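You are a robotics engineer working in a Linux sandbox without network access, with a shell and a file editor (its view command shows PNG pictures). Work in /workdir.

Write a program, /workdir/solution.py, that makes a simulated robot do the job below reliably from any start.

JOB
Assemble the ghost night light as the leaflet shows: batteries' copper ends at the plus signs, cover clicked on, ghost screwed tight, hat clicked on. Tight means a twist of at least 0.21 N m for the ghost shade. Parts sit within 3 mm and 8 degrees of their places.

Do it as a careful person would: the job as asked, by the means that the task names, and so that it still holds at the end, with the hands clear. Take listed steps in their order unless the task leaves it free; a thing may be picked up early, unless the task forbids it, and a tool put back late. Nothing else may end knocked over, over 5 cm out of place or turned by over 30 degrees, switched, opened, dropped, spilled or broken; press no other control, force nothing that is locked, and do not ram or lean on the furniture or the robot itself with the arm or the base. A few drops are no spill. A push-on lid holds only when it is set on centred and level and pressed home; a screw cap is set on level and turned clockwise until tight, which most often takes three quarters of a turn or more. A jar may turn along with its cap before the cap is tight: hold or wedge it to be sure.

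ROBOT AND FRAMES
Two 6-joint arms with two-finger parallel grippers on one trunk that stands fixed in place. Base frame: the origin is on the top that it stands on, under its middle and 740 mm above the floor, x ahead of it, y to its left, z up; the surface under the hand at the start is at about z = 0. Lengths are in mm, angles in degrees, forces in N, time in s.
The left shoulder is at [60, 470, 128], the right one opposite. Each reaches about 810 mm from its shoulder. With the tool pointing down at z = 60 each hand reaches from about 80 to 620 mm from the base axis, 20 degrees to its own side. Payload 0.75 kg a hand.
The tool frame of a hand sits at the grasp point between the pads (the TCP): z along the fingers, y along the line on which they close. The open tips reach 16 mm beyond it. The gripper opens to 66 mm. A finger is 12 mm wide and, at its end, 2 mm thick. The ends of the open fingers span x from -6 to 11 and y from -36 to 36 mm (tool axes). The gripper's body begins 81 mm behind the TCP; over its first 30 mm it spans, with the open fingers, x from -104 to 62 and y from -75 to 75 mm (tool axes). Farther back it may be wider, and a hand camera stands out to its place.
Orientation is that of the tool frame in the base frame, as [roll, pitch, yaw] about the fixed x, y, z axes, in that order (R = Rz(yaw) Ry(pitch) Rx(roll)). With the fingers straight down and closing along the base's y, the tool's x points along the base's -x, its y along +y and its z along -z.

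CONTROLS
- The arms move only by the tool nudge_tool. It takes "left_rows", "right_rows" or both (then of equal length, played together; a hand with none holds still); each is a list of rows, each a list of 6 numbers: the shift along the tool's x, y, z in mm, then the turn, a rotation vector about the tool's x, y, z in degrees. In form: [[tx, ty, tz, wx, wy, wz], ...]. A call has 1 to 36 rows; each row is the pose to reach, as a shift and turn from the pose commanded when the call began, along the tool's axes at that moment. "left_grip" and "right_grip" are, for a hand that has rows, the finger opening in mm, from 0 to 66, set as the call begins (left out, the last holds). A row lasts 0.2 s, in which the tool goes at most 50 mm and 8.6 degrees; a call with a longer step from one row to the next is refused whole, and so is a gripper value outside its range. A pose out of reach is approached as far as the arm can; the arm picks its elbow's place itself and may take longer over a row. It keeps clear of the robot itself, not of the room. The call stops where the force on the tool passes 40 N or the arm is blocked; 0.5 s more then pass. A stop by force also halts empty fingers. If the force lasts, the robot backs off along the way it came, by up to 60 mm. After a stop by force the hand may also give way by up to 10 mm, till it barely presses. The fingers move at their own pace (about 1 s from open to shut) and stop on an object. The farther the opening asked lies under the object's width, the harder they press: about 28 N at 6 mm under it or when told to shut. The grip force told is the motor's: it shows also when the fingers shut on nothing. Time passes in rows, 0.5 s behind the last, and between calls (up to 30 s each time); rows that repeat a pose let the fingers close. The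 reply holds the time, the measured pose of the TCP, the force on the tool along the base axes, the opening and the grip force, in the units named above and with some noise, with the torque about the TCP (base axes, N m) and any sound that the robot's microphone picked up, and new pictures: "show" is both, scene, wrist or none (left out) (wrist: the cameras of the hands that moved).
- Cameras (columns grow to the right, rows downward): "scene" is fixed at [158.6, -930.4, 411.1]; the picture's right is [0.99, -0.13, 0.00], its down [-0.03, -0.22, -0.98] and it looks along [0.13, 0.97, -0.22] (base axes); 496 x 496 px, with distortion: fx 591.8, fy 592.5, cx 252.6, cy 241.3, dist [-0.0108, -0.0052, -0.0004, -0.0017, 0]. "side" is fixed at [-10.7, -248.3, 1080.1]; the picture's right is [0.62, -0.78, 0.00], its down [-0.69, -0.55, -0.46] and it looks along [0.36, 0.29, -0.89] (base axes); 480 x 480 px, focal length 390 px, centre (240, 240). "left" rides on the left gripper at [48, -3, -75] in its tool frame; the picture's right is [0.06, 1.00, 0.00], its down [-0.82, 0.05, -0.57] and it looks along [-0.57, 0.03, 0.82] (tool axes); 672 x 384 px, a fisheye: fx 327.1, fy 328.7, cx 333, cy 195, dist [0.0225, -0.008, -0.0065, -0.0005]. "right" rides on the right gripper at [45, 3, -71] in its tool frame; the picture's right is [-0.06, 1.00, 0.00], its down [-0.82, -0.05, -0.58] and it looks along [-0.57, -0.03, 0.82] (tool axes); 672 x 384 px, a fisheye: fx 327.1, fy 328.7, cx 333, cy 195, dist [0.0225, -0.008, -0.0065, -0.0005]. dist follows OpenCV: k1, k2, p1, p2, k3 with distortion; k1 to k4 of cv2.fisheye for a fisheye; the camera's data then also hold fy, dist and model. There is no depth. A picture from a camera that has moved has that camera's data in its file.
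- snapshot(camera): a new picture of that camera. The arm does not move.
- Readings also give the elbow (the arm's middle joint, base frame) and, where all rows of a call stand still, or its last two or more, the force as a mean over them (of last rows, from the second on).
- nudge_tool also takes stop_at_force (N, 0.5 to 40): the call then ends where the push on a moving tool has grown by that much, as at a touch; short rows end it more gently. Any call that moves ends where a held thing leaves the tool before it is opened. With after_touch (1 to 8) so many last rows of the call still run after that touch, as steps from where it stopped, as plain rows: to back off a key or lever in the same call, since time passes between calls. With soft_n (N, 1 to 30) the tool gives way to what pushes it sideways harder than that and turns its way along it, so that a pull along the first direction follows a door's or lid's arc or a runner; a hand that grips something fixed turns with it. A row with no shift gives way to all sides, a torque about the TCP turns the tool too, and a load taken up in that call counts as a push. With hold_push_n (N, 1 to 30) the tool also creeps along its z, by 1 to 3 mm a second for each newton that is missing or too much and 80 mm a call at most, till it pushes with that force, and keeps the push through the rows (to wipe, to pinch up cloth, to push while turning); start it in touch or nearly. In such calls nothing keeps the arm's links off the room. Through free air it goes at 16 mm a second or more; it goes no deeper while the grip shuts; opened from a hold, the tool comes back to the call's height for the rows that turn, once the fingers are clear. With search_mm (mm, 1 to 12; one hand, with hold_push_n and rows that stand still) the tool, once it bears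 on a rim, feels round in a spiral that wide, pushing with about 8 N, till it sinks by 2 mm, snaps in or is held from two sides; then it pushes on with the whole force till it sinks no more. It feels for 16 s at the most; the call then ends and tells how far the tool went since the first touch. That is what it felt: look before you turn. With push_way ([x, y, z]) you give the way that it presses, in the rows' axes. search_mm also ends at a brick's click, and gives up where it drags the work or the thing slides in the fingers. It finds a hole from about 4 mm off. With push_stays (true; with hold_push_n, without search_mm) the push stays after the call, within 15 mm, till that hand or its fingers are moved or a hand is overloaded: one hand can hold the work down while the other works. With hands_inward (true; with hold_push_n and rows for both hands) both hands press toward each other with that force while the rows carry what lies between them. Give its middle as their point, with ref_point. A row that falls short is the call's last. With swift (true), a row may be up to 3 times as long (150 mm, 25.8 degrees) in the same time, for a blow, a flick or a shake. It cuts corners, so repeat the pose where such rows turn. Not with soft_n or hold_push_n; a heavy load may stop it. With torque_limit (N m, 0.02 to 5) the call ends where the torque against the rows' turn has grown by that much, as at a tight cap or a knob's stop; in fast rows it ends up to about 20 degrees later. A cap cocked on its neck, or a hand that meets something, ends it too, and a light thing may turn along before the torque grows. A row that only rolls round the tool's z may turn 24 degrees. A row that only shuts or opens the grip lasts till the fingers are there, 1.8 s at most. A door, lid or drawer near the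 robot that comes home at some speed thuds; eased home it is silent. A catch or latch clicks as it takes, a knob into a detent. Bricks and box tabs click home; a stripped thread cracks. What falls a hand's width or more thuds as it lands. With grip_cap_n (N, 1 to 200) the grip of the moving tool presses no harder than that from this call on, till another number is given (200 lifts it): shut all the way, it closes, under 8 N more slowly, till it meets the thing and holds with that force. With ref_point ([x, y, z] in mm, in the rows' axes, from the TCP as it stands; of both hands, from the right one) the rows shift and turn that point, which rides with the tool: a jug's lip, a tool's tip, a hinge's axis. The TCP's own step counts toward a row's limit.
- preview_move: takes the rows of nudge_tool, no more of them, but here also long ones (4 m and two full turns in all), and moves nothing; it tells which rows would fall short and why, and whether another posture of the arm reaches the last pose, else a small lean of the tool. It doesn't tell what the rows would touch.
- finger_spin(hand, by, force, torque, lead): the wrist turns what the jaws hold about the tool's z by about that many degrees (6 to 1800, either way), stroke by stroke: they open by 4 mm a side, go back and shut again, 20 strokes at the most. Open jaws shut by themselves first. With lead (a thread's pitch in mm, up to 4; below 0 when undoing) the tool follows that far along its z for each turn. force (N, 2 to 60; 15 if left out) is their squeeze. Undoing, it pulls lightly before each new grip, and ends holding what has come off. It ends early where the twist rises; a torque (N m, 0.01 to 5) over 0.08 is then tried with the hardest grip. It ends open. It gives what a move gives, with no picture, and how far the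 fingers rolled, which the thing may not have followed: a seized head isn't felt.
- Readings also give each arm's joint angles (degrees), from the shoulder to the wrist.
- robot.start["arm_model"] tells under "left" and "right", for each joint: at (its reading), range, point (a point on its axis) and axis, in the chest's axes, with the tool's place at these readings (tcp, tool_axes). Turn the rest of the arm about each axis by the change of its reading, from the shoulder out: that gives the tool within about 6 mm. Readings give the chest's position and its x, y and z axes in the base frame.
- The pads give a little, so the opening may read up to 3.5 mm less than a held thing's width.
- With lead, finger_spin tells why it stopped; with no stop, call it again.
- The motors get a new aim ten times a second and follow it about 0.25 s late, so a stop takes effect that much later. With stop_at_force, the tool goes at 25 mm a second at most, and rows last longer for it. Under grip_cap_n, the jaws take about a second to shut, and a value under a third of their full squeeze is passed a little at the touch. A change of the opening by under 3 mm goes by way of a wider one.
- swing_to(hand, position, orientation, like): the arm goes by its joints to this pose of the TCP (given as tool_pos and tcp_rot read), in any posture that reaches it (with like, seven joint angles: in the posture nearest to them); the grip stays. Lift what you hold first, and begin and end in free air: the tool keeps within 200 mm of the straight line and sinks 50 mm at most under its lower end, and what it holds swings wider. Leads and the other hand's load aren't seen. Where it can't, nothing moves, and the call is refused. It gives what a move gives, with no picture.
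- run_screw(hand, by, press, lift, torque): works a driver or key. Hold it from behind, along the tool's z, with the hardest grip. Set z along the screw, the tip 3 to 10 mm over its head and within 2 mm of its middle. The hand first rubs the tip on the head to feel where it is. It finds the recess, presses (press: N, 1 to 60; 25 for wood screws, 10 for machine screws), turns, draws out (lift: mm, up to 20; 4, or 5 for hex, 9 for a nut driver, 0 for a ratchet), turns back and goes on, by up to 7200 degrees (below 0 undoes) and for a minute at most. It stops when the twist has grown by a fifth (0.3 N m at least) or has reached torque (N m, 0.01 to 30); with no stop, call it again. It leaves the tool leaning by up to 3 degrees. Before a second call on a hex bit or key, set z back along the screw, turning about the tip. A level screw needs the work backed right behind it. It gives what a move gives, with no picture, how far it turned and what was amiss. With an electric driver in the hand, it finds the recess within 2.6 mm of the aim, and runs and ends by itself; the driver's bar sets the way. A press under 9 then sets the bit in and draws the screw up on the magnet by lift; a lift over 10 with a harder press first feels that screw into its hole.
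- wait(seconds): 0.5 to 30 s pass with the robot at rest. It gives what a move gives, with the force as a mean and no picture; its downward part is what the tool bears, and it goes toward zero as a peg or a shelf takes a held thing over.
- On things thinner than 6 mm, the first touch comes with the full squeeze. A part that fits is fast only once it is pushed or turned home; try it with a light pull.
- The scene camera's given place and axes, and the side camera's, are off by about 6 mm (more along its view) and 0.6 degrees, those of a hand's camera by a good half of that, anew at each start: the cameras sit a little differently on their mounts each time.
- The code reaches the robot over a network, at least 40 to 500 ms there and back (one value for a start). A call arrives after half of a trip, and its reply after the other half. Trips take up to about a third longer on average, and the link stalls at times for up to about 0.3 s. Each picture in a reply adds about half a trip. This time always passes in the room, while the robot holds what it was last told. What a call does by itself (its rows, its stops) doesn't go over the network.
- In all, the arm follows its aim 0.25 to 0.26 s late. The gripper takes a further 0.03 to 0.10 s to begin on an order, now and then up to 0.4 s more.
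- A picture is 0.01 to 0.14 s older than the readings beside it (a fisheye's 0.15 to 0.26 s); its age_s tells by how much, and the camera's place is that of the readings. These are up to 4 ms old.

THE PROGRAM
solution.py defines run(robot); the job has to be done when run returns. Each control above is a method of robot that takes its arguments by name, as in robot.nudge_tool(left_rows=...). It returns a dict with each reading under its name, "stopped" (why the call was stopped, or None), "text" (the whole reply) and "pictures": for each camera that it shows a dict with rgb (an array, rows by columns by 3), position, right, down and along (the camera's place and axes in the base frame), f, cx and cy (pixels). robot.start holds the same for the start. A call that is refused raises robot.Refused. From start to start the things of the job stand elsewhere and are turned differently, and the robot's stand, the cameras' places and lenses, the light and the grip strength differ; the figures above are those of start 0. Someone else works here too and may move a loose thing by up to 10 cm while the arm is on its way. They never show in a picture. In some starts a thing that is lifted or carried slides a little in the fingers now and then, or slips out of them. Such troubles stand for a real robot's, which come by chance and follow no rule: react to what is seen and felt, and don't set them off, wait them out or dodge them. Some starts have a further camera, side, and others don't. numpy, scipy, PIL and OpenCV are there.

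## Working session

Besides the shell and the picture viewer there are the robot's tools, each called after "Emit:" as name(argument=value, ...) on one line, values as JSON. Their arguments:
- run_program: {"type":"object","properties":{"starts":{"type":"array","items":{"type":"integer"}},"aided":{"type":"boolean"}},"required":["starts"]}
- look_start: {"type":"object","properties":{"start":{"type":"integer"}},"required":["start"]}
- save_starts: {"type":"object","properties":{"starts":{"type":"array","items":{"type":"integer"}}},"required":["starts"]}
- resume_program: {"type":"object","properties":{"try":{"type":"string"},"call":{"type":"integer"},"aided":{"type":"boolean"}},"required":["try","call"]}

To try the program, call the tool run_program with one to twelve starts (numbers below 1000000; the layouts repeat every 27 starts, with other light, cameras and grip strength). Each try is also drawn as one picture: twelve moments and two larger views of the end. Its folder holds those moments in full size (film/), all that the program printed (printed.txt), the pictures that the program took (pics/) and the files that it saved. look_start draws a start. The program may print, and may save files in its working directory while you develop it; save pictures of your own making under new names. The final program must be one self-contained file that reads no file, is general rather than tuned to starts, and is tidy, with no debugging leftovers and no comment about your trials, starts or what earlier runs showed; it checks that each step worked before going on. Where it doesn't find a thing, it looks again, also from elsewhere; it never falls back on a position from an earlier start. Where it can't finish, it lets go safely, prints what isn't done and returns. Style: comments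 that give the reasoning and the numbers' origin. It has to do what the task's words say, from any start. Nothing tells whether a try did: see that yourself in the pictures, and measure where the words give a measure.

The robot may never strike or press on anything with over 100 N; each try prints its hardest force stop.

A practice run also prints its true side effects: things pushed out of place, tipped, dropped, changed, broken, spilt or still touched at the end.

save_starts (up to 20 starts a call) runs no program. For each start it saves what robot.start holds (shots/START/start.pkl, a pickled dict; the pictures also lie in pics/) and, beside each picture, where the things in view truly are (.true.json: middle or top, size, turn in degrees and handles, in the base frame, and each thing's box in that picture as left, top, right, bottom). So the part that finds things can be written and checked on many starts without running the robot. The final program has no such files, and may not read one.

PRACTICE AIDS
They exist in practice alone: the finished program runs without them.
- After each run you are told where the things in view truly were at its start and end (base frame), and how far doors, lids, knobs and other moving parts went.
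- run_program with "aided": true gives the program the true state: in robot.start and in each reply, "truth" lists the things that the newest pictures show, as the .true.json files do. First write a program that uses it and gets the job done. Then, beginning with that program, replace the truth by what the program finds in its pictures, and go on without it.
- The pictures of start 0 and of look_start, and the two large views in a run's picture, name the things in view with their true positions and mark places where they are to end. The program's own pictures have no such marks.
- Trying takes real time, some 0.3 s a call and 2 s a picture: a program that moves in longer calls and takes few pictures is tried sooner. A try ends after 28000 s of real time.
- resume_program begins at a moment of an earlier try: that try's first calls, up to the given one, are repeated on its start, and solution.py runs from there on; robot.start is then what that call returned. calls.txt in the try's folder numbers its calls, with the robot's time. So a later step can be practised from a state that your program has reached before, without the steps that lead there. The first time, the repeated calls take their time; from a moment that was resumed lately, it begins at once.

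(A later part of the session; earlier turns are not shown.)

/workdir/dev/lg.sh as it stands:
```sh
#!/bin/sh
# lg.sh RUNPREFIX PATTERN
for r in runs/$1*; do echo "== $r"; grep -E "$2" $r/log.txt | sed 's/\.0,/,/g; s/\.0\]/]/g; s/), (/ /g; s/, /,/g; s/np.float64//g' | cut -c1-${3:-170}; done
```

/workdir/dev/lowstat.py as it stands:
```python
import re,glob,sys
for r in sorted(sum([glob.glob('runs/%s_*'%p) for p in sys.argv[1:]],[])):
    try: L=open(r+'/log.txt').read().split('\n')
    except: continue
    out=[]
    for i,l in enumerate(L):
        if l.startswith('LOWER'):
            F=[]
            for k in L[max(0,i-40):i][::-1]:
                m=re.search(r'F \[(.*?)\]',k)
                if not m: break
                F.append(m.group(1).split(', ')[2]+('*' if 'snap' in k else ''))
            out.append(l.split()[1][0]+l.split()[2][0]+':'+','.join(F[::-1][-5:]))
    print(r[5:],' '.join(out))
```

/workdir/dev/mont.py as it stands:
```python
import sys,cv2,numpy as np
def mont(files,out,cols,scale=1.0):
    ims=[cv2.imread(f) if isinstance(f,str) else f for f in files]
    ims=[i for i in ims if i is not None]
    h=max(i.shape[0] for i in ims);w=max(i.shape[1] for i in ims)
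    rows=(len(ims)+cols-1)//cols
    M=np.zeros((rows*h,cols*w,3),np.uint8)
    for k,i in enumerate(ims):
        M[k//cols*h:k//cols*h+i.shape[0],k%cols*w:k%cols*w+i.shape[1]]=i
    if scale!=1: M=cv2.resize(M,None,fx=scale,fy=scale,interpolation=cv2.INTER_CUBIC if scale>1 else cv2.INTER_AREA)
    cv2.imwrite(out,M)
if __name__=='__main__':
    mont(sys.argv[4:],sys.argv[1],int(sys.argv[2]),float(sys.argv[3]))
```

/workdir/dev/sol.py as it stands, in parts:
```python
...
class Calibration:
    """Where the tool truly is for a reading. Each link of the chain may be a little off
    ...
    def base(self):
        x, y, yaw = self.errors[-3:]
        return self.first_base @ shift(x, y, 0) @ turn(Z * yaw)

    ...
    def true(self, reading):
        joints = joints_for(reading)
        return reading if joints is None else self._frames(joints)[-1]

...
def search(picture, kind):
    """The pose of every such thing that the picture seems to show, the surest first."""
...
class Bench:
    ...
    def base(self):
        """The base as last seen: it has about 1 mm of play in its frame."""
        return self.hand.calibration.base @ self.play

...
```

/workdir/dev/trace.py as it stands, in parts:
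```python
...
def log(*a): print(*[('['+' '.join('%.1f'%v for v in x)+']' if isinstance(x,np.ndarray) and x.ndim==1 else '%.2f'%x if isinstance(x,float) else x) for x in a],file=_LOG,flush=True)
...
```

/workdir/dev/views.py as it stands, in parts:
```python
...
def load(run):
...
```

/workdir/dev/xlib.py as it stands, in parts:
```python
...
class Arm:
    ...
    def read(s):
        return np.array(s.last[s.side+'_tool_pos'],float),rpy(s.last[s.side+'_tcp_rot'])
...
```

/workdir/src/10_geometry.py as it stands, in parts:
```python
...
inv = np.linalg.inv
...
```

Emit:
run_program(starts=[30,31,32,33,34,35,36,37])

```text
start 30: the program ran to its end; ended at 537 s after 398 calls; force stops 0; side effects: none; picture: runs/040_start30/film.png
truly, at the start (base frame, mm): green battery middle [456.0, 156.0, 7.0], turned -13.0 degrees; green battery middle [188.0, 236.0, 7.0], turned -114.0 degrees; bulb cover middle [309.0, 464.0, 11.0], turned 179.0 degrees; ghost shade middle [406.0, -14.0, 48.0], turned -78.0 degrees; witch hat middle [186.0, 158.0, 23.0], turned -143.0 degrees; eyeball stopper middle [261.0, -359.0, 25.0], turned -90.0 degrees; potion stand middle [366.0, -297.0, 10.0], turned -90.0 degrees; pumpkin stopper middle [261.0, -315.0, 26.0], turned -90.0 degrees; leaflet middle [645.0, -297.0, 133.0], turned -90.0 degrees; oval potion bottle middle [261.0, -212.0, 35.0], turned -110.0 degrees; night light base middle [361.0, 183.0, 15.0], turned -90.0 degrees; round potion bottle middle [416.0, -132.0, 35.0], turned -70.0 degrees; six-sided potion bottle middle [261.0, -137.0, 35.0], turned -75.0 degrees; square potion bottle middle [341.0, -92.0, 35.0], turned -115.0 degrees
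truly, at the end (base frame, mm): green battery middle [345.0, 182.0, 18.0], turned -90.0 degrees; green battery middle [375.0, 182.0, 17.0], turned -91.0 degrees; bulb cover middle [360.0, 182.0, 36.0], turned 90.0 degrees; ghost shade middle [360.0, 182.0, 82.0], turned -55.0 degrees; witch hat middle [360.0, 182.0, 146.0], turned -111.0 degrees; eyeball stopper middle [261.0, -359.0, 25.0], turned -90.0 degrees; potion stand middle [366.0, -297.0, 10.0], turned -90.0 degrees; pumpkin stopper middle [261.0, -315.0, 26.0], turned -90.0 degrees; night light base middle [360.0, 182.0, 15.0], turned -90.0 degrees; leaflet middle [645.0, -297.0, 133.0], turned -90.0 degrees; oval potion bottle middle [261.0, -212.0, 35.0], turned -110.0 degrees; leaflet middle [663.0, 152.0, 133.0], turned -86.0 degrees; round potion bottle middle [416.0, -132.0, 35.0], turned -70.0 degrees; six-sided potion bottle middle [261.0, -137.0, 35.0], turned -75.0 degrees; square potion bottle middle [341.0, -92.0, 35.0], turned -115.0 degrees

start 31: the program ran to its end; ended at 376 s after 276 calls; force stops 0; side effects: none; picture: runs/040_start31/film.png
truly, at the start (base frame, mm): green battery middle [170.0, 170.0, 7.0], turned 1.0 degrees; green battery middle [271.0, 264.0, 7.0], turned -121.0 degrees; bulb cover middle [341.0, 335.0, 11.0], turned -11.0 degrees; ghost shade middle [417.0, 6.0, 48.0], turned -117.0 degrees; witch hat middle [198.0, 44.0, 23.0], turned 160.0 degrees; square potion bottle middle [291.0, -92.0, 35.0], turned -115.0 degrees; round potion bottle middle [366.0, -132.0, 35.0], turned -70.0 degrees; six-sided potion bottle middle [211.0, -137.0, 35.0], turned -75.0 degrees; night light base middle [311.0, 183.0, 15.0], turned -90.0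 degrees; oval potion bottle middle [211.0, -212.0, 35.0], turned -110.0 degrees; leaflet middle [610.0, 275.0, 133.0], turned -88.0 degrees; potion stand middle [316.0, -297.0, 10.0], turned -90.0 degrees; pumpkin stopper middle [211.0, -315.0, 26.0], turned -90.0 degrees; eyeball stopper middle [211.0, -360.0, 25.0], turned -90.0 degrees
truly, at the end (base frame, mm): green battery middle [296.0, 183.0, 17.0], turned -89.0 degrees; green battery middle [326.0, 183.0, 17.0], turned -91.0 degrees; bulb cover middle [311.0, 183.0, 36.0], turned -90.0 degrees; ghost shade middle [311.0, 183.0, 82.0], turned -98.0 degrees; witch hat middle [311.0, 183.0, 146.0], turned -170.0 degrees; eyeball stopper middle [211.0, -360.0, 25.0], turned -90.0 degrees; pumpkin stopper middle [211.0, -315.0, 26.0], turned -90.0 degrees; potion stand middle [316.0, -297.0, 10.0], turned -90.0 degrees; leaflet middle [610.0, 275.0, 133.0], turned -88.0 degrees; night light base middle [311.0, 183.0, 15.0], turned -90.0 degrees; oval potion bottle middle [211.0, -212.0, 35.0], turned -110.0 degrees; leaflet middle [595.0, -297.0, 133.0], turned -90.0 degrees; round potion bottle middle [366.0, -132.0, 35.0], turned -70.0 degrees; six-sided potion bottle middle [211.0, -137.0, 35.0], turned -75.0 degrees; square potion bottle middle [291.0, -92.0, 35.0], turned -115.0 degrees

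start 32: the program ran to its end; ended at 413 s after 282 calls; force stops 0; side effects: none; picture: runs/040_start32/film.png
truly, at the start (base frame, mm): green battery middle [372.0, 79.0, 7.0], turned -57.0 degrees; green battery middle [174.0, 99.0, 7.0], turned 167.0 degrees; bulb cover middle [337.0, 384.0, 11.0], turned -67.0 degrees; ghost shade middle [145.0, 193.0, 48.0], turned -21.0 degrees; witch hat middle [260.0, 66.0, 23.0], turned 100.0 degrees; potion stand middle [316.0, -297.0, 10.0], turned -90.0 degrees; eyeball stopper middle [211.0, -359.0, 25.0], turned -90.0 degrees; leaflet middle [595.0, -297.0, 133.0], turned -90.0 degrees; pumpkin stopper middle [211.0, -315.0, 26.0], turned -90.0 degrees; oval potion bottle middle [211.0, -212.0, 35.0], turned -110.0 degrees; leaflet middle [576.0, 276.0, 133.0], turned -86.0 degrees; night light base middle [311.0, 183.0, 15.0], turned -90.0 degrees; round potion bottle middle [366.0, -132.0, 35.0], turned -70.0 degrees; six-sided potion bottle middle [211.0, -137.0, 35.0], turned -75.0 degrees; square potion bottle middle [291.0, -92.0, 35.0], turned -115.0 degrees
truly, at the end (base frame, mm): green battery middle [296.0, 183.0, 17.0], turned -89.0 degrees; green battery middle [326.0, 183.0, 17.0], turned -91.0 degrees; bulb cover middle [311.0, 183.0, 36.0], turned -90.0 degrees; ghost shade middle [311.0, 183.0, 82.0], turned 17.0 degrees; witch hat middle [311.0, 183.0, 146.0], turned 114.0 degrees; leaflet middle [576.0, 276.0, 133.0], turned -86.0 degrees; potion stand middle [316.0, -297.0, 10.0], turned -90.0 degrees; eyeball stopper middle [211.0, -359.0, 25.0], turned -90.0 degrees; leaflet middle [595.0, -297.0, 133.0], turned -90.0 degrees; pumpkin stopper middle [211.0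, -315.0, 26.0], turned -90.0 degrees; night light base middle [311.0, 183.0, 15.0], turned -90.0 degrees; oval potion bottle middle [211.0, -212.0, 35.0], turned -110.0 degrees; round potion bottle middle [366.0, -132.0, 35.0], turned -70.0 degrees; six-sided potion bottle middle [211.0, -137.0, 35.0], turned -75.0 degrees; square potion bottle middle [291.0, -92.0, 35.0], turned -115.0 degrees

start 33: the program ran to its end; ended at 578 s after 408 calls; force stops 0; side effects: none; picture: runs/040_start33/film.png
truly, at the start (base frame, mm): green battery middle [299.0, 289.0, 14.0], turned 78.0 degrees; green battery middle [242.0, 203.0, 7.0], turned -1.0 degrees; bulb cover middle [389.0, 319.0, 11.0], turned -109.0 degrees; ghost shade middle [245.0, 16.0, 48.0], turned 85.0 degrees; witch hat middle [147.0, 92.0, 23.0], turned -157.0 degrees; square potion bottle middle [341.0, -92.0, 35.0], turned -115.0 degrees; six-sided potion bottle middle [261.0, -137.0, 35.0], turned -75.0 degrees; round potion bottle middle [416.0, -132.0, 35.0], turned -70.0 degrees; night light base middle [361.0, 183.0, 15.0], turned -90.0 degrees; oval potion bottle middle [261.0, -212.0, 35.0], turned -110.0 degrees; potion stand middle [366.0, -297.0, 10.0], turned -90.0 degrees; pumpkin stopper middle [261.0, -315.0, 26.0], turned -90.0 degrees; leaflet middle [616.0, 286.0, 133.0], turned -97.0 degrees; eyeball stopper middle [261.0, -360.0, 25.0], turned -90.0 degrees
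truly, at the end (base frame, mm): green battery middle [346.0, 183.0, 17.0], turned -90.0 degrees; green battery middle [377.0, 183.0, 17.0], turned -89.0 degrees; bulb cover middle [361.0, 183.0, 36.0], turned -90.0 degrees; ghost shade middle [361.0, 183.0, 82.0], turned 120.0 degrees; witch hat middle [361.0, 183.0, 146.0], turned -126.0 degrees; eyeball stopper middle [261.0, -360.0, 25.0], turned -90.0 degrees; pumpkin stopper middle [261.0, -315.0, 26.0], turned -90.0 degrees; potion stand middle [366.0, -297.0, 10.0], turned -90.0 degrees; leaflet middle [616.0, 286.0, 133.0], turned -97.0 degrees; night light base middle [361.0, 183.0, 15.0], turned -90.0 degrees; oval potion bottle middle [261.0, -212.0, 35.0], turned -110.0 degrees; six-sided potion bottle middle [261.0, -137.0, 35.0], turned -75.0 degrees; round potion bottle middle [416.0, -132.0, 35.0], turned -70.0 degrees; leaflet middle [645.0, -297.0, 133.0], turned -90.0 degrees; square potion bottle middle [341.0, -92.0, 35.0], turned -115.0 degrees

start 34: the program ran to its end; ended at 407 s after 286 calls; force stops 0; side effects: none; picture: runs/040_start34/film.png
truly, at the start (base frame, mm): green battery middle [504.0, 324.0, 7.0], turned 85.0 degrees; green battery middle [275.0, 258.0, 7.0], turned 135.0 degrees; bulb cover middle [416.0, 368.0, 11.0], turned 159.0 degrees; ghost shade middle [471.0, 114.0, 48.0], turned -157.0 degrees; witch hat middle [183.0, 69.0, 23.0], turned -67.0 degrees; eyeball stopper middle [261.0, -309.0, 25.0], turned -90.0 degrees; potion stand middle [366.0, -247.0, 10.0], turned -90.0 degrees; pumpkin stopper middle [261.0, -265.0, 26.0], turned -90.0 degrees; leaflet middle [645.0, -247.0, 133.0], turned -90.0 degrees; night light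 base middle [361.0, 233.0, 15.0], turned -90.0 degrees; oval potion bottle middle [261.0, -162.0, 35.0], turned -110.0 degrees; round potion bottle middle [416.0, -82.0, 35.0], turned -70.0 degrees; six-sided potion bottle middle [261.0, -87.0, 35.0], turned -75.0 degrees
truly, at the end (base frame, mm): green battery middle [376.0, 232.0, 18.0], turned -90.0 degrees; green battery middle [345.0, 232.0, 16.0], turned -91.0 degrees; bulb cover middle [360.0, 232.0, 36.0], turned -90.0 degrees; ghost shade middle [360.0, 232.0, 82.0], turned 2.0 degrees; witch hat middle [360.0, 232.0, 146.0], turned -39.0 degrees; night light base middle [360.0, 232.0, 15.0], turned -90.0 degrees; eyeball stopper middle [261.0, -309.0, 25.0], turned -90.0 degrees; potion stand middle [366.0, -247.0, 10.0], turned -90.0 degrees; pumpkin stopper middle [261.0, -265.0, 26.0], turned -90.0 degrees; leaflet middle [650.0, 308.0, 133.0], turned -85.0 degrees; leaflet middle [645.0, -247.0, 133.0], turned -90.0 degrees; oval potion bottle middle [261.0, -162.0, 35.0], turned -110.0 degrees; round potion bottle middle [416.0, -82.0, 35.0], turned -70.0 degrees; six-sided potion bottle middle [261.0, -87.0, 35.0], turned -75.0 degrees

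start 35: the program ran to its end; ended at 427 s after 282 calls; force stops 0; side effects: none; picture: runs/040_start35/film.png
truly, at the start (base frame, mm): green battery middle [370.0, 92.0, 7.0], turned 158.0 degrees; green battery middle [391.0, -13.0, 7.0], turned 31.0 degrees; bulb cover middle [435.0, 325.0, 11.0], turned 146.0 degrees; ghost shade middle [124.0, 161.0, 48.0], turned 78.0 degrees; witch hat middle [259.0, 107.0, 23.0], turned 133.0 degrees; square potion bottle middle [341.0, -92.0, 35.0], turned -115.0 degrees; six-sided potion bottle middle [261.0, -137.0, 35.0], turned -75.0 degrees; round potion bottle middle [416.0, -132.0, 35.0], turned -70.0 degrees; oval potion bottle middle [261.0, -212.0, 35.0], turned -110.0 degrees; night light base middle [361.0, 183.0, 15.0], turned -90.0 degrees; potion stand middle [366.0, -297.0, 10.0], turned -90.0 degrees; pumpkin stopper middle [261.0, -315.0, 26.0], turned -90.0 degrees; eyeball stopper middle [261.0, -360.0, 25.0], turned -90.0 degrees; leaflet middle [659.0, 144.0, 133.0], turned -93.0 degrees
truly, at the end (base frame, mm): green battery middle [376.0, 183.0, 16.0], turned -90.0 degrees; green battery middle [346.0, 183.0, 16.0], turned -90.0 degrees; bulb cover middle [361.0, 183.0, 36.0], turned -90.0 degrees; ghost shade middle [361.0, 183.0, 82.0], turned 126.0 degrees; witch hat middle [361.0, 183.0, 146.0], turned 147.0 degrees; eyeball stopper middle [261.0, -360.0, 25.0], turned -90.0 degrees; pumpkin stopper middle [261.0, -315.0, 26.0], turned -90.0 degrees; potion stand middle [366.0, -297.0, 10.0], turned -90.0 degrees; night light base middle [361.0, 183.0, 15.0], turned -90.0 degrees; oval potion bottle middle [261.0, -212.0, 35.0], turned -110.0 degrees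; six-sided potion bottle middle [261.0, -137.0, 35.0], turned -75.0 degrees; leaflet middle [659.0, 144.0, 133.0], turned -93.0 degrees; round potion bottle middle [416.0, -132.0, 35.0], turned -70.0 degrees; leaflet middle [645.0, -297.0, 133.0], turned -90.0 degrees; square potion bottle middle [341.0, -92.0, 35.0], turned -115.0 degrees

start 36: the program ran to its end; ended at 424 s after 280 calls; force stops 0; side effects: none; picture: runs/040_start36/film.png
truly, at the start (base frame, mm): green battery middle [149.0, 31.0, 7.0], turned -82.0 degrees; green battery middle [413.0, 51.0, 7.0], turned 72.0 degrees; bulb cover middle [380.0, 339.0, 11.0], turned -84.0 degrees; ghost shade middle [187.0, 293.0, 48.0], turned -2.0 degrees; witch hat middle [260.0, 25.0, 23.0], turned -132.0 degrees; eyeball stopper middle [261.0, -359.0, 25.0], turned -90.0 degrees; potion stand middle [366.0, -297.0, 10.0], turned -90.0 degrees; pumpkin stopper middle [261.0, -315.0, 26.0], turned -90.0 degrees; leaflet middle [645.0, -297.0, 133.0], turned -90.0 degrees; night light base middle [361.0, 183.0, 15.0], turned -90.0 degrees; oval potion bottle middle [261.0, -212.0, 35.0], turned -110.0 degrees; round potion bottle middle [416.0, -132.0, 35.0], turned -70.0 degrees; six-sided potion bottle middle [261.0, -137.0, 35.0], turned -75.0 degrees; square potion bottle middle [341.0, -92.0, 35.0], turned -115.0 degrees; leaflet middle [670.0, 147.0, 133.0], turned -86.0 degrees
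truly, at the end (base frame, mm): green battery middle [376.0, 182.0, 17.0], turned -91.0 degrees; green battery middle [345.0, 182.0, 17.0], turned -91.0 degrees; bulb cover middle [360.0, 182.0, 36.0], turned -90.0 degrees; ghost shade middle [360.0, 182.0, 82.0], turned 22.0 degrees; witch hat middle [360.0, 182.0, 146.0], turned -99.0 degrees; eyeball stopper middle [261.0, -359.0, 25.0], turned -90.0 degrees; potion stand middle [366.0, -297.0, 10.0], turned -90.0 degrees; pumpkin stopper middle [261.0, -315.0, 26.0], turned -90.0 degrees; night light base middle [360.0, 182.0, 15.0], turned -90.0 degrees; leaflet middle [645.0, -297.0, 133.0], turned -90.0 degrees; oval potion bottle middle [261.0, -212.0, 35.0], turned -110.0 degrees; leaflet middle [670.0, 147.0, 133.0], turned -86.0 degrees; round potion bottle middle [416.0, -132.0, 35.0], turned -70.0 degrees; six-sided potion bottle middle [261.0, -137.0, 35.0], turned -75.0 degrees; square potion bottle middle [341.0, -92.0, 35.0], turned -115.0 degrees

start 37: the program ran to its end; ended at 511 s after 369 calls; force stops 0; side effects: none; picture: runs/040_start37/film.png
truly, at the start (base frame, mm): green battery middle [187.0, 131.0, 7.0], turned 36.0 degrees; green battery middle [264.0, 7.0, 7.0], turned 119.0 degrees; bulb cover middle [326.0, 381.0, 11.0], turned 29.0 degrees; ghost shade middle [372.0, 30.0, 48.0], turned 146.0 degrees; witch hat middle [189.0, 9.0, 23.0], turned -74.0 degrees; potion stand middle [316.0, -297.0, 10.0], turned -90.0 degrees; eyeball stopper middle [211.0, -359.0, 25.0], turned -90.0 degrees; leaflet middle [595.0, -297.0, 133.0], turned -90.0 degrees; pumpkin stopper middle [211.0, -315.0, 26.0], turned -90.0 degrees; leaflet middle [604.0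, 286.0, 133.0], turned -84.0 degrees; night light base middle [311.0, 183.0, 15.0], turned -90.0 degrees; oval potion bottle middle [211.0, -212.0, 35.0], turned -110.0 degrees; round potion bottle middle [366.0, -132.0, 35.0], turned -70.0 degrees; six-sided potion bottle middle [211.0, -137.0, 35.0], turned -75.0 degrees; square potion bottle middle [291.0, -92.0, 35.0], turned -115.0 degrees
truly, at the end (base frame, mm): green battery middle [295.0, 183.0, 18.0], turned -91.0 degrees; green battery middle [325.0, 183.0, 17.0], turned -91.0 degrees; bulb cover middle [310.0, 183.0, 36.0], turned 90.0 degrees; ghost shade middle [310.0, 183.0, 82.0], turned 161.0 degrees; witch hat middle [310.0, 183.0, 146.0], turned -43.0 degrees; potion stand middle [316.0, -297.0, 10.0], turned -90.0 degrees; leaflet middle [604.0, 286.0, 133.0], turned -84.0 degrees; eyeball stopper middle [211.0, -359.0, 25.0], turned -90.0 degrees; leaflet middle [595.0, -297.0, 133.0], turned -90.0 degrees; pumpkin stopper middle [211.0, -315.0, 26.0], turned -90.0 degrees; night light base middle [310.0, 183.0, 15.0], turned -90.0 degrees; oval potion bottle middle [211.0, -212.0, 35.0], turned -110.0 degrees; round potion bottle middle [366.0, -132.0, 35.0], turned -70.0 degrees; six-sided potion bottle middle [211.0, -137.0, 35.0], turned -75.0 degrees; square potion bottle middle [291.0, -92.0, 35.0], turned -115.0 degrees
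```

```bash
cd /workdir; dev/lg.sh 040 'TROUBLE|LOCATE|UNSEEN|pop|REST' 110; grep -h '^twist True' runs/040*/log.txt | cut -c1-45
```

```text
== runs/040_start30
TROUBLE in close_cover the cover didn't snap on
TROUBLE in close_cover the cover didn't snap on
TROUBLE in close_cover the cover didn't snap on
TROUBLE in put_hat the hat didn't snap on
== runs/040_start31
== runs/040_start32
TROUBLE in fetch the battery isn't where it was
LOCATE #84 battery [133.4 56.7 0.1] t1 a46 []
== runs/040_start33
TROUBLE in close_cover the cover didn't snap on
TROUBLE in close_cover the cover didn't snap on
TROUBLE in close_cover the cover didn't snap on
TROUBLE in close_cover the cover didn't snap on
TROUBLE in close_cover the cover didn't snap on
== runs/040_start34
== runs/040_start35
== runs/040_start36
== runs/040_start37
TROUBLE in close_cover the cover didn't snap on
TROUBLE in close_cover the cover didn't snap on
TROUBLE in close_cover the cover didn't snap on
twist True (43, 1.25, 0.265) False 713.20 []
twist True (43, 1.25, 0.265) False 713.46 []
twist True (43, 1.25, 0.265) False 710.77 []
twist True (43, 1.25, 0.265) False 711.19 []
twist True (43, 1.25, 0.265) False 708.44 []
twist True (43, 1.25, 0.265) False 709.94 []
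twist True (43, 1.25, 0.265) False 713.17 []
twist True (43, 1.25, 0.265) False 711.80 []
```

```bash
cd /workdir && mkdir -p keep && cp dev/sol.py keep/v1.py && ./py dev/lowstat.py 040; dev/lg.sh 040_start3[037] 'LOWER (cover|hat)|FETCHED cover|^held.*' 90 | grep -B1 -E "LOWER|FETCHED|==" | grep -v "^--" | uniq
```

```text
040_start30 bT:9,11,11,11*,6 bT:15,16,15,16*,9 cF:-7,-10,-9,-9,-10 cF:-6,-7,-10,-9,-10 cF:-8,-8,-10,-10,-10 cT:5,9,11,15*,-1 hF:-6,-6,-6,-3,-8 hT:7,7,7,7*,-1
040_start31 bT:7,8,10,10*,6 bT:11,13,14,16*,7 cT:6,5,8,17*,-1 hT:5,5,8,10*,0
040_start32 bT:10,14,17,17*,6 bT:14,15,15,14*,7 cT:7,6,6,10*,-2 hT:4,4,4,6*,-4
040_start33 bT:10,12,12,12*,8 bT:11,14,11,14*,5 cF:-4,-8,-9,-10,-10 cF:-6,-6,-10,-10,-10 cF:-6,-8,-8,-9,-10 cF:-7,-9,-9,-10,-11 cF:-6,-10,-10,-10,-10 cT:12,4,5,8*,-1 hT:10,7,6,6*,-4
040_start34 bT:9,12,11,11*,6 bT:8,9,9,10*,6 cT:5,4,6,9*,-1 hT:4,5,7,7*,-3
040_start35 bT:9,9,10,10*,9 bT:8,11,10,11*,7 cT:6,5,8,12*,1 hT:5,4,6,7*,-2
040_start36 bT:9,10,11,10*,6 bT:15,17,17,16*,9 cT:6,6,7,11*,-2 hT:5,5,6,5*,-1
040_start37 bT:9,10,11,10*,6 bT:8,10,12,11*,4 cF:-6,-8,-10,-9,-10 cF:-4,-8,-9,-10,-10 cF:-4,-8,-9,-10,-10 cT:11,16,19,22*,1 hT:5,6,6,6*,0
== runs/040_start30
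held [-1.9 -0.2 -8.6 -0.0 0.5 1] [380.9 177.2 52.6] []
FETCHED cover [-0.2 0.0 -26.9 0.0 0.1 0.8] []
held [0.1 0.1 -26.4 -0.2 0.1 1.1] [366.0 176.9 70.1] []
LOWER cover False [0.1 0.0 30.1 0.8 0.4 0.4] []
FETCHED cover [0.1 0.1 -26.4 -0.1 0.2 91.1] []
held [0.4 0.1 -26.6 -0.2 0.0 91.3] [363.8 176.1 65.6] []
LOWER cover False [0.4 0.5 26.5 -0.5 -0.4 -0] []
FETCHED cover [0.4 0.1 -26.6 0.2 -0.2 -178.7] []
held [0.4 -0.3 -25.8 2.7 -1.8 -179] [361.5 178.3 71.6] []
LOWER cover False [0.5 -1.1 28.2 0.6 0.8 -0] []
FETCHED cover [0.4 -0.3 -25.8 0.5 -2.3 -89] []
held [0.6 0.0 -26.0 0.8 -1.4 -88.6] [362.9 176.5 68.6] []
LOWER cover True [0.2 1.0 -0.4 -1.8 -0.7 0.1] []
held [0.2 0.1 -21.7 0.3 0.8 67.7] [364.9 176.5 178.9] []
LOWER hat False [-1.9 1.2 29.8 1.1 0.9 -0.1] []
held [0.2 0.1 -21.7 0.3 0.7 66.6] [362.9 175.4 178] []
LOWER hat True [0.7 1.4 1.0 -1.6 -0.7 0.2] []
== runs/040_start33
held [-0.6 0.0 -11.0 -0.0 -0.1 -0.6] [383.9 175.0 50.5] []
FETCHED cover [-0.6 0.0 -28.6 -0.5 -0.2 145.2] []
held [0.6 0.1 -26.7 -0.4 -0.3 145.2] [369.1 171.7 69.3] []
LOWER cover False [1.7 -0.6 28.4 0.4 -0.1 0.3] []
FETCHED cover [0.6 0.1 -26.7 0.4 -0.1 -124.8] []
held [0.5 0.2 -26.6 0.4 0.8 -124.6] [370.0 172.9 68.9] []
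LOWER cover False [-0.5 -0.4 27.3 -0.1 0.1 -0.6] []
FETCHED cover [0.5 0.2 -26.6 0.7 0.3 -34.6] []
held [0.7 0.8 -25.6 2.7 -0.9 -33.7] [369.3 172.0 67.4] []
LOWER cover False [-1.0 0.3 29.3 -0.4 -0.0 0.3] []
FETCHED cover [0.7 0.8 -25.6 1.3 -2.6 56.3] []
held [0.7 0.8 -25.8 2.1 -2.5 56.2] [369.6 172.1 71.5] []
LOWER cover False [1.5 -0.1 28.2 0.2 -0.3 -1.3] []
FETCHED cover [0.7 0.8 -25.8 -0.4 -4.2 146.2] []
held [0.5 0.7 -25.6 -0.2 -4.7 146.3] [368.2 172.3 68.4] []
LOWER cover False [-2.2 0.3 30.9 -0.7 0.2 -0.3] []
FETCHED cover [0.5 0.7 -25.6 3.2 2.9 -123.6] []
held [0.6 0.7 -25.7 2.6 2.8 -123.6] [370.9 173.2 73.1] []
LOWER cover True [-1.8 -0.1 -0.4 0.2 0.1 -0.4] []
held [1.8 0.1 -21.1 0.7 0.1 75.2] [369.1 173.3 179.3] []
LOWER hat True [-1.5 -0.4 0.8 0.5 0.1 -0.3] []
== runs/040_start37
held [-0.4 0.2 -12.4 -1.7 -0.0 -178.7] [329.0 173.6 49.1] []
FETCHED cover [0.4 0.0 -25.6 0.0 0.1 48.4] []
held [0.4 -0.0 -26.1 0.2 0.2 48.6] [317.1 170.6 70.3] []
LOWER cover False [0.2 0.1 28.9 0.1 0.3 0.1] []
FETCHED cover [0.4 -0.0 -26.1 0.4 0.1 138.6] []
held [-0.0 0.1 -25.6 0.4 0.1 138.5] [316.0 170.5 71.3] []
LOWER cover False [-1.2 1.2 25.5 0.0 0.5 0.1] []
FETCHED cover [-0.0 0.1 -25.6 -0.3 0.2 -131.5] []
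held [0.4 -0.0 -26.0 0.1 0.1 -131.6] [315.8 170.5 71.1] []
LOWER cover False [-0.9 2.0 28.1 0.1 0.6 -0.2] []
FETCHED cover [0.4 -0.0 -26.0 0.1 -0.0 -41.6] []
held [-0.1 0.0 -25.8 -0.1 0.7 -41.9] [315.8 171.3 70.2] []
LOWER cover True [-0.2 0.3 0.1 -0.7 -0.7 0.2] []
held [0.8 0.0 -22.1 0.8 0.9 72.3] [312.7 175.3 176] []
LOWER hat True [0.9 0.7 0.4 -1.6 -1.4 -0.1] []
```

```bash
cd /workdir && cat > dev/seq.py <<'EOF'
# seq.py RUN KIND : the part's believed offset from its seat and the force, through each lowering
from t import *
import re
for r in sorted(glob.glob('runs/%s*'%sys.argv[1])):
    A=pickle.load(open(r+'/states.pkl','rb'));L=open(r+'/log.txt').read().split('\n');print(r)
    for i,l in enumerate(L):
        if l.startswith('LOWER '+sys.argv[2]):
            j=i-1
            while L[j].startswith('  #'): j-=1
            out=[];low=99
            for k in L[j+1:i]:
                n=int(re.search(r'#(\d+)',k).group(1));p=np.array(re.search(r'@ \[(.*?)\]',k).group(1).split(),float);F=eval(re.search(r'F (\[.*?\])',k).group(1))
                S=A[n];c=Calibration();vars(c).update(S['cal']);R=S['hand'].get('reading')
                if R is None: R=S['hand']['aim'].copy();R[:3,3]=p
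                T=inv(c.base@S['bench']['play'])@c.true(R)@S['job']['held']
                row=np.array(re.search(r'nudge \[(.*?)\]',k).group(1).split(),float)
                if row[2]<-1: break
                out.append('%.1f,%.1f,%.1f:%d%s%s'%(*T[:3,3],F[2],'*'*('snap' in k),'~'*int(abs(row[2])<.7)))
            print(' ',l.split()[2][0],' '.join(out[-int(sys.argv[3]):]))
EOF
./py dev/seq.py '040_start3[037]' cover 11; ./py dev/seq.py 040_start30 hat 10
```

```text
runs/040_start30
  F -0.3,-0.4,40.2:6 -1.4,0.1,38.2:6 -0.9,-0.3,35.9:5 -0.4,-0.7,34.2:6 -0.1,-0.4,32.3:6 -0.2,-0.6,30.6:7 -0.1,-0.6,30.3:15 -0.0,-0.3,30.3:10~ -0.0,-0.3,30.2:14 0.2,-0.4,30.2:16 0.5,-0.5,29.9:20
  F 0.5,-0.5,35.5:4 0.8,0.0,35.0:3 -0.4,-0.5,34.4:5 0.6,-0.5,32.4:7 0.1,0.2,30.1:4 0.0,0.0,29.9:9 0.2,-0.2,29.7:11 -0.0,-1.4,28.3:12~ 0.1,-1.5,28.2:16 0.4,-1.7,27.6:17 0.7,-1.8,27.5:20
  F 2.5,-2.1,42.6:5 -0.4,0.7,38.7:5 0.4,0.2,38.1:6 -0.5,0.2,36.3:6 -0.3,0.1,34.7:6 -0.3,-0.1,32.6:6 -0.5,-0.0,30.7:7 -0.4,-0.0,30.4:13 0.8,-1.3,29.9:12~ 0.9,-1.4,29.8:15 1.1,-1.6,29.7:20
runs/040_start30
  F -0.5,1.2,139.6:6 0.3,0.5,138.8:6 -0.6,-0.0,136.5:6 -0.8,0.4,134.4:7 -0.4,-0.0,132.5:7 -0.0,-0.6,131.1:7 0.0,-0.5,130.7:5 0.1,-0.4,130.5:15Traceback (most recent call last):
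  File "/workdir/dev/seq.py", line 15, in <module>
    T=inv(c.base@S['bench']['play'])@c.true(R)@S['job']['held']
      ~~~~~~~~~~~~~~~~~~~~~~~~~~~~~~~~~~~~~~~~^~~~~~~~~~~~~~~~~
ValueError: matmul: Input operand 1 does not have enough dimensions (has 0, gufunc core with signature (n?,k),(k,m?)->(n?,m?) requires 1)
Traceback (most recent call last):
  File "/workdir/dev/seq.py", line 15, in <module>
    T=inv(c.base@S['bench']['play'])@c.true(R)@S['job']['held']
      ~~~~~~~~~~~~~~~~~~~~~~~~~~~~~~~~~~~~~~~~^~~~~~~~~~~~~~~~~
ValueError: matmul: Input operand 1 does not have enough dimensions (has 0, gufunc core with signature (n?,k),(k,m?)->(n?,m?) requires 1)
```

```bash
cd /workdir && sed -i "s/@S\['job'\]\['held'\]/@A[n-1]['job']['held']/" dev/seq.py; ./py dev/seq.py '040_start3[037]' cover 7; ./py dev/seq.py 040_start3[0-3] hat 7;  ./py dev/seq.py 040_start3[026] battery 9
```

```text
runs/040_start30
  F -0.1,-0.4,32.3:6 -0.2,-0.6,30.6:7 -0.1,-0.6,30.3:15 -0.0,-0.3,30.3:10~ -0.0,-0.3,30.2:14 0.2,-0.4,30.2:16 0.5,-0.5,29.9:20
  F 0.1,0.2,30.1:4 0.0,0.0,29.9:9 0.2,-0.2,29.7:11 -0.0,-1.4,28.3:12~ 0.1,-1.5,28.2:16 0.4,-1.7,27.6:17 0.7,-1.8,27.5:20
  F -0.3,0.1,34.7:6 -0.3,-0.1,32.6:6 -0.5,-0.0,30.7:7 -0.4,-0.0,30.4:13 0.8,-1.3,29.9:12~ 0.9,-1.4,29.8:15 1.1,-1.6,29.7:20
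  T -0.7,0.6,31.0:6 -0.4,-0.3,29.2:8 -0.3,-0.7,29.0:10 -0.5,0.9,27.7:5~ -0.4,0.8,27.5:9 0.4,0.8,26.6:11 -0.0,0.8,25.5:15*
runs/040_start33
  F -0.7,-0.2,30.0:8 -0.5,-0.1,29.9:8 -0.4,-0.1,29.9:13 1.8,-0.8,29.9:10~ 1.8,-0.8,29.9:12 1.9,-0.8,29.9:16 2.0,-0.9,29.8:20
  F 0.1,-0.3,29.6:6 0.3,-0.1,29.5:11 0.4,0.2,28.2:9~ 0.6,0.2,28.2:13 0.8,-0.1,27.6:16 1.0,-0.4,27.2:18 1.3,-0.6,27.1:21
  F -0.1,0.3,32.7:4 0.4,-0.5,31.3:8 0.5,-0.7,31.0:15 0.2,-1.0,31.0:10~ 0.3,-1.1,30.9:15 0.6,-1.3,30.8:18 1.1,-1.5,30.9:21
  F 0.9,-1.1,29.9:8 1.2,-1.1,29.6:12 0.3,0.9,29.8:8~ 0.4,0.8,29.8:13 0.8,0.6,29.6:14 1.3,0.1,29.3:18 1.7,-0.2,29.2:20
  F 1.4,0.5,31.9:6 1.3,0.3,31.7:9 1.0,0.1,31.5:15 -1.1,-0.5,31.4:13~ -1.0,-0.7,31.4:18 -0.8,-1.0,31.5:18 -0.6,-1.2,31.5:22
  T -0.8,-0.9,34.7:6 0.3,0.3,33.4:6 0.6,-0.3,30.8:6 0.6,-0.4,29.6:12 -2.7,0.0,28.3:4~ -2.2,-0.1,26.8:5 -1.9,-0.3,25.6:8*
runs/040_start37
  F -0.3,-0.7,34.2:6 0.2,-0.8,33.0:5 -0.6,0.1,30.3:7 -0.5,-0.1,29.9:12 -0.2,0.2,29.8:11~ -0.1,0.2,29.7:15 0.1,0.0,29.7:19
  F -0.8,0.1,32.8:6 -0.2,-0.3,30.8:7 0.1,-0.2,29.5:7 -0.3,-0.0,27.5:7 -0.3,-0.0,27.0:10 0.2,-0.3,26.6:17 0.4,-0.6,26.4:21
  F 0.1,-0.3,32.5:6 -0.2,0.0,30.4:7 -0.1,-0.1,30.2:11 0.4,-0.1,29.9:10~ 0.5,-0.1,29.9:14 0.8,-0.4,29.9:18 1.3,-0.8,29.7:21
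  T -0.3,-0.5,31.1:6 -0.2,-0.2,29.0:5 -0.4,-0.2,26.9:7 -0.2,-0.3,26.5:11 0.0,-0.5,26.4:16 -0.1,-0.6,26.4:19 0.0,-0.7,26.2:22*
runs/040_start30
  F 0.3,0.5,138.8:6 -0.6,-0.0,136.5:6 -0.8,0.4,134.4:7 -0.4,-0.0,132.5:7 -0.0,-0.6,131.1:7 0.0,-0.5,130.7:5 0.1,-0.4,130.5:15
  T 0.1,-0.1,130.4:9 0.1,0.0,130.3:11 0.3,0.0,130.2:13 0.4,1.0,127.6:7 0.6,0.8,126.3:7 0.6,1.1,124.9:7 0.6,1.1,124.0:7*
runs/040_start31
  T -0.3,0.2,130.5:4 0.6,0.2,128.8:5 0.7,-0.0,128.0:8 -0.1,0.7,126.4:5 -0.6,1.2,125.1:5 -0.0,0.8,124.3:8 -0.1,0.3,122.9:10*
runs/040_start32
  T -0.4,-0.0,132.2:4 0.7,0.1,132.1:1 0.4,0.5,129.5:3 0.6,0.5,127.7:4 0.6,0.4,126.5:4 0.3,0.6,124.8:4 0.8,0.5,123.4:6*
runs/040_start33
  T -0.8,-0.3,136.6:7 -0.1,1.2,134.6:6 0.4,0.5,133.3:7 0.1,0.0,130.4:10 -1.0,-1.0,128.3:7 -1.4,-0.6,125.3:6 -1.5,-0.2,123.6:6*
runs/040_start30
  T -14.9,-1.1,28.2:5 -15.9,-1.9,26.1:4 -15.6,-1.7,25.1:7 -13.8,0.1,22.8:6 -14.3,0.2,20.9:7 -14.0,0.1,20.1:9 -13.9,-0.1,19.4:11 -14.1,0.1,17.4:11 -14.1,0.2,16.5:11*
  T 14.7,-1.3,28.6:10 15.1,-1.1,27.3:9 15.4,-1.0,25.8:11 15.5,-1.0,24.0:11 15.8,0.5,21.8:12 15.9,0.4,21.3:15 16.1,0.6,20.1:16 15.9,0.5,18.1:15 15.9,0.2,15.9:16*
runs/040_start32
  T -14.9,-0.7,29.0:7 -14.9,-0.5,28.6:9 -14.3,-0.1,26.2:10 -13.8,0.4,24.2:10 -13.8,1.0,21.9:10 -13.8,1.1,20.5:10 -13.8,1.0,20.1:14 -13.9,1.1,19.0:17 -13.8,0.9,17.2:17*
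  T 15.1,-1.2,28.0:8 15.3,-1.0,27.2:10 15.2,-1.2,26.3:9 15.0,-1.1,23.8:10 16.0,0.4,21.8:11 15.9,0.3,20.5:14 15.9,0.3,20.1:15 16.1,0.3,18.9:15 16.2,0.1,17.2:14*
runs/040_start36
  T -15.3,-0.8,28.6:5 -15.3,-0.7,26.1:5 -14.9,-0.9,24.5:5 -15.1,-0.9,22.9:5 -14.5,-1.2,21.6:6 -14.7,-1.2,20.4:9 -14.6,-1.4,20.1:10 -14.4,-1.3,18.1:11 -14.6,-1.4,16.4:10*
  T 15.0,-1.5,27.4:10 15.3,-1.5,25.4:11 15.5,-1.8,23.8:10 16.5,0.2,21.0:11 16.7,0.1,20.8:14 16.7,0.1,20.3:15 17.0,0.1,19.7:17 16.8,-0.1,17.8:17 16.6,-0.1,16.3:16*
```

```bash
cd /workdir && sed -n '/# Putting in place/,$p' src/70_job.py
```

```text
    # Putting in place. A seat is a part's pose in the base's axes.

    def inspect(self):
        """See how the part sits in the fingers, where it may slide or swing, and the base past it."""
        hand, kind = self.hand, self.kind
        picture = hand.look()
        unmoved = (1.5, 0.3, 3, 0.01, 0.05, 1) if kind is BATTERY else (1.5, 0.3, 1, 0.5, 4, 3)
        slid = [(drop, 40, (6, 0.5, 6, 1, 12, 10)) for drop in np.arange(0, kind.top - kind.grip_height + TIP, 12)]
        for drop, reach, spread in [(0, 8, unmoved)] + slid:
            guess = raised(self.held, drop)
            pose = spot(picture, kind.shape, hand.pose @ guess, reach, spread, within=guess)
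            if pose is not None:
                self.held = inv(hand.pose) @ pose
                if kind is BATTERY and abs(self.held[2, 3] - guess[2, 3] - 0.7) < 2.2:
                    self.held = along_sight(self.held, hand.mount[:3, 3], guess[2, 3])
                picture.hide(kind.shape, inv(hand.mount) @ self.held)
                self.bench.sight_base(picture)
                return
        self.set_down(doubt=10)
        raise Trouble(f"the {kind.name} doesn't sit right in the fingers")

    def tool_for(self, seat):
        return self.bench.base @ seat @ inv(self.held)

    def easiest(self, seats):
        """Of seats that come to the same, the one that suits the wrist best."""
        seats = [seat for seat in seats if reachable(self.tool_for(seat)) and tilt_of(self.tool_for(seat)) > 145]
        if not seats or (self.kind is BATTERY and abs(self.held[0, 3]) > 9):
            self.set_down()
            raise Trouble(f"the {self.kind.name} can't be brought to its place as it is held")
        return min(seats, key=lambda seat: norm(joints_for(self.tool_for(seat))[[3, 5]] * (3, 1)))

    def hover(self, seat, heights):
        """Bring the part down over its seat, looking again at each height."""
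        self.carry_to(raised(self.tool_for(seat), heights[0]))
        for height in heights[1:]:
            self.inspect()
            self.hand.approach(raised(self.tool_for(seat), height))

    def height_over(self, seat):
        return (self.hand.pose @ self.held)[2, 3] - seat[2, 3]

    def lower(self, seat, push, till=-12.0):
        """Go down in small steps till the part snaps in, bears `push` N or is `till` mm over
        its seat. True if it snapped."""
        hand = self.hand
        while not hand.snapped and self.height_over(seat) > till and hand.push < push and hand.lag < 16:
            # Once the part bears on something, steering would only build up a push to the side.
            free = self.height_over(seat) > 4 and hand.push < 4
            hand.nudge(hand.steering(self.tool_for(seat), self.held[:3, 3]) * 0.8 * free + (0, 0, -2, 0, 0, 0))
        return hand.snapped

    def snap_in(self, seat, push, stir=False):
        """Press the part home, or lift it off again. The snaps take half of the `push` allowed."""
        hand = self.hand
        hand.snapped = False
        if stir and not self.lower(seat, 4) and self.height_over(seat) > 2:
            hand.stir(self.tool_for(seat), self.held[:3, 3])
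        self.lower(seat, push)
        # A pull would lift a battery in its clips.
        hand.ease_off(0 if self.kind is BATTERY else 7)
        if not hand.snapped:
            hand.back_out(hand.pose, 25)
        return hand.snapped

    def seen_in(self, kind, seat):
        bench = self.bench
        for view in [None] + BASE_VIEWS:
            picture = bench.view((*bench.base[:2, 3], CROSSING_HEIGHT + 30), *view[1:]) if view else self.hand.look()
            pose = spot(picture, kind.shape, bench.base @ seat, 10, (3, 3, 0.1, 0.1, 0.1, kind.spread[5]))
            if pose is not None and apart(pose, bench.base @ seat) < 3:
                return True
        return False

    def leave_in(self, seat, opening):
        """Let go of the part, and count it as fitted if it is seen in its seat or was heard to snap in and stay."""
        self.let_go(opening)
        if not (self.seen_in(self.kind, seat) or self.hand.snapped):
            raise Trouble(f"the {self.kind.name} doesn't sit in its place")
        self.bench.fitted.append((self.kind, seat))
        self.last_seen = None

    # The steps

    def insert_battery(self):
        self.fetch(BATTERY)
        bed = len(self.bench.fitted)
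        seat = shift((-BED_X, BED_X)[bed], 0, BATTERY_SEAT) @ turn(Z * 90 * self.bench.plus_ends[bed])
        # A battery's roll is of no account: take the one that leaves the jaws level.
        across = Y * np.sign(self.held[1, 1])
        self.held = moved(self.held, np.r_[0, 0, 0, np.cross(self.held[:3, 1], across) / DEG])
        # The bed's slanting contacts take it from 5 mm toward plus to 3 mm toward minus.
        aim = self.easiest([seat @ shift(X)])
        self.hover(aim, (48, 32, 20))
        if not self.snap_in(aim, 14):
            self.set_down()
            raise Trouble("the battery didn't snap in")
        self.leave_in(seat, 20)

    def close_cover(self):
        """The cover looks square, but the plug under it is oblong: each try is a quarter turn on."""
        self.fetch(COVER)
        seat = self.easiest([raised(turn(Z * yaw), COVER_SEAT) for yaw in (0, 180)])
        self.hover(seat, (42, 26, 14))
        if not self.snap_in(seat, 14, stir=True):
            self.held = self.held @ turn(Z * 90)
            raise Trouble("the cover didn't snap on")
        self.hand.popped = False
        self.leave_in(seat, 55)
        self.bench.shape = CLOSED_SHAPE
        self.bench.sight_base(self.hand.look())

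    def set_ghost(self):
        self.fetch(GHOST)
        seat = self.easiest([raised(turn(Z * yaw), GHOST_LOOSE) for yaw in range(0, 360, 15)])
        self.hover(seat, (45, 29, 17))
        # The neck goes 6 mm into the ghost before the threads meet. It sinks the last bit by itself, and so sits level.
        self.hand.snapped = False
        self.lower(seat, 5, till=2.5)
        self.hand.ease_off()
        if self.height_over(seat) > 4.5:
            self.hand.back_out(self.hand.pose, 25)
            raise Trouble("the ghost didn't go over the neck")
        self.leave_in(seat, WIDE_OPEN)

    @property
    def wrist(self):
        """The last joint's angle: it falls as the hand turns clockwise."""
        return joints_for(self.hand.reading)[5]

    def twist(self, angle, pace, torque):
        """Turn the ghost on, following its thread. True if the twist rose by `torque`."""
        hand = self.hand
        aim, wrist, before = hand.aim, joints_for(hand.aim)[5], self.wrist
        try:
            hand.roll(min(angle, wrist + STROKE_END), pace, THREAD_PITCH, torque_limit=torque)
        except Stopped:
            pass
        stopped = "torque" in (hand.reply["stopped"] or "")
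        # A stop drops the aim, and the torque counts from a call's start: so take up the aim again,
        # a little short of where the wrist is, which leaves it slack.
        hand.send([aim @ screwed(wrist - self.wrist - 0.5)] * 2)
        self.turned += before - self.wrist
        self.bench.fitted[-1] = GHOST, self.bench.fitted[-1][1] @ screwed(self.wrist - before)
        return stopped

    def reach_round_ghost(self):
        """The grasp on the thread's axis with which a stroke begins. The camera's errors turn
        with the hand, so they drop out of the mean of two looks half a turn apart."""
        hand = self.hand
        self.last_seen = self.bench.base @ self.bench.fitted[-1][1]
        heading = bearing(self.last_seen[:3, 3] - SHOULDER) + STROKE_END - 3
        self.bench.cross_to(tool_pose(self.last_seen[:3, 3] + Z * (GHOST.grip_height + 58), heading - 180), grip=WIDE_OPEN)
        for back in (25, 2):
            hand.approach(tool_pose(self.watch(15)[:3, 3] + Z * (GHOST.grip_height + back), heading - 180))
        place = self.watch(8)[:3, 3]
        hand.roll(-180, 15)
        return tool_pose((place + self.watch(12)[:3, 3]) / 2 + Z * GHOST.grip_height, heading)

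    def tighten(self):
        """True if the ghost came tight within this stroke. Some 7 N of push keep the cover in its
        snap under the twist. The turn is slow, as a stop comes 0.15 s late. One that comes
        before the thread's last 20 degrees may be the joints' doing, and has to come twice."""
        hand, stops = self.hand, 0
        hand.press(7)
        while stops < 2 and self.wrist > 12 - STROKE_END:
            stops = stops + 1 + (self.turned > FREE_RUN + 15) if self.twist(43, 1.25, TIGHT) else 0
        hand.ease_off(0)
        return stops >= 2

    def screw_ghost(self):
        hand, stops = self.hand, 0
        grasp = self.reach_round_ghost()
        for _ in range(8):
            free = self.turned < FREE_RUN - 10 and stops < 2
            hand.align(grasp, 0.4)
            # In a light grip the ghost keeps its own axis; a firm one would lever the cover out of its snap.
            if not GHOST.widths[0] < hand.grip(0, 8 if free else 200) < GHOST.widths[1]:
                break
            if free:
                stops += self.twist(FREE_RUN - self.turned, 8, 0.15)
            elif self.tighten() and not hand.popped:
                self.bench.fitted[-1] = GHOST, level(self.bench.fitted[-1][1], GHOST_SEAT)
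                self.let_go(WIDE_OPEN)
                self.last_seen = None
                return
            if hand.popped:
                break
            hand.grip(WIDE_OPEN)
            hand.roll(joints_for(hand.aim)[5] - STROKE_END, 20)
        self.let_go(WIDE_OPEN)
        raise Trouble("the ghost didn't come tight")

    def latch_cover(self):
        """If the cover was heard to pop out of its snap, press it home again with the fingertips,
        on a corner of its plate. The hand leans, so that its body stays over the ghost and the hat."""
        hand, bench = self.hand, self.bench
        if not hand.popped or bench.shape is not CLOSED_SHAPE or self.holding():
            return
        corners = [bench.base @ tool_pose(carry(turn(Z * heading), (-42, 0, GHOST_SEAT)), heading, 36) @ shift(-7, 0, -TIP)
                   for heading in (-135, -45, 45, 135)]
        corners = [goal for goal in corners if reachable(goal) and np.allclose(goal, within_reach(goal))]
        for goal in sorted(corners, key=lambda goal: abs(joints_for(goal)[3])):
            bench.cross_to(goal @ shift(0, 0, -70), grip=0)
            for back in (30, 10):
                hand.approach(goal @ shift(0, 0, -back))
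            hand.align(goal, 1.5)
            hand.press(16)
            hand.popped = not hand.snapped
            hand.back_out(hand.pose, 10)
            hand.travel(goal @ shift(0, 0, -70))
            if not hand.popped:
                return
        hand.popped = False
        print("Not sure that the cover is clicked on: a pop was heard, and no snap since.")

    def put_hat(self):
        self.fetch(HAT)
        seat = self.easiest([raised(turn(Z * yaw), GHOST_SEAT + HAT_ON_GHOST) for yaw in range(0, 360, 15)])
        self.hover(seat, (45, 29, 17))
        if not self.snap_in(seat, 8):
            raise Trouble("the hat didn't snap on")
        self.leave_in(seat, 38)

    def persist(self, step):
        """Try a step till it works out."""
        for _ in range(10):
            try:
                self.latch_cover()
                return step()
            except (Trouble, Stopped) as trouble:
                why = trouble
        raise Stuck(why)

    def withdraw(self):
        """Put down what is still held, and take the hand clear of the work."""
        with suppress(Stopped):
            if self.holding():
                self.set_down()
        with suppress(Stopped):
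            self.bench.cross_to(tool_pose(*LOOKOUTS[0]), grip=WIDE_OPEN)
```

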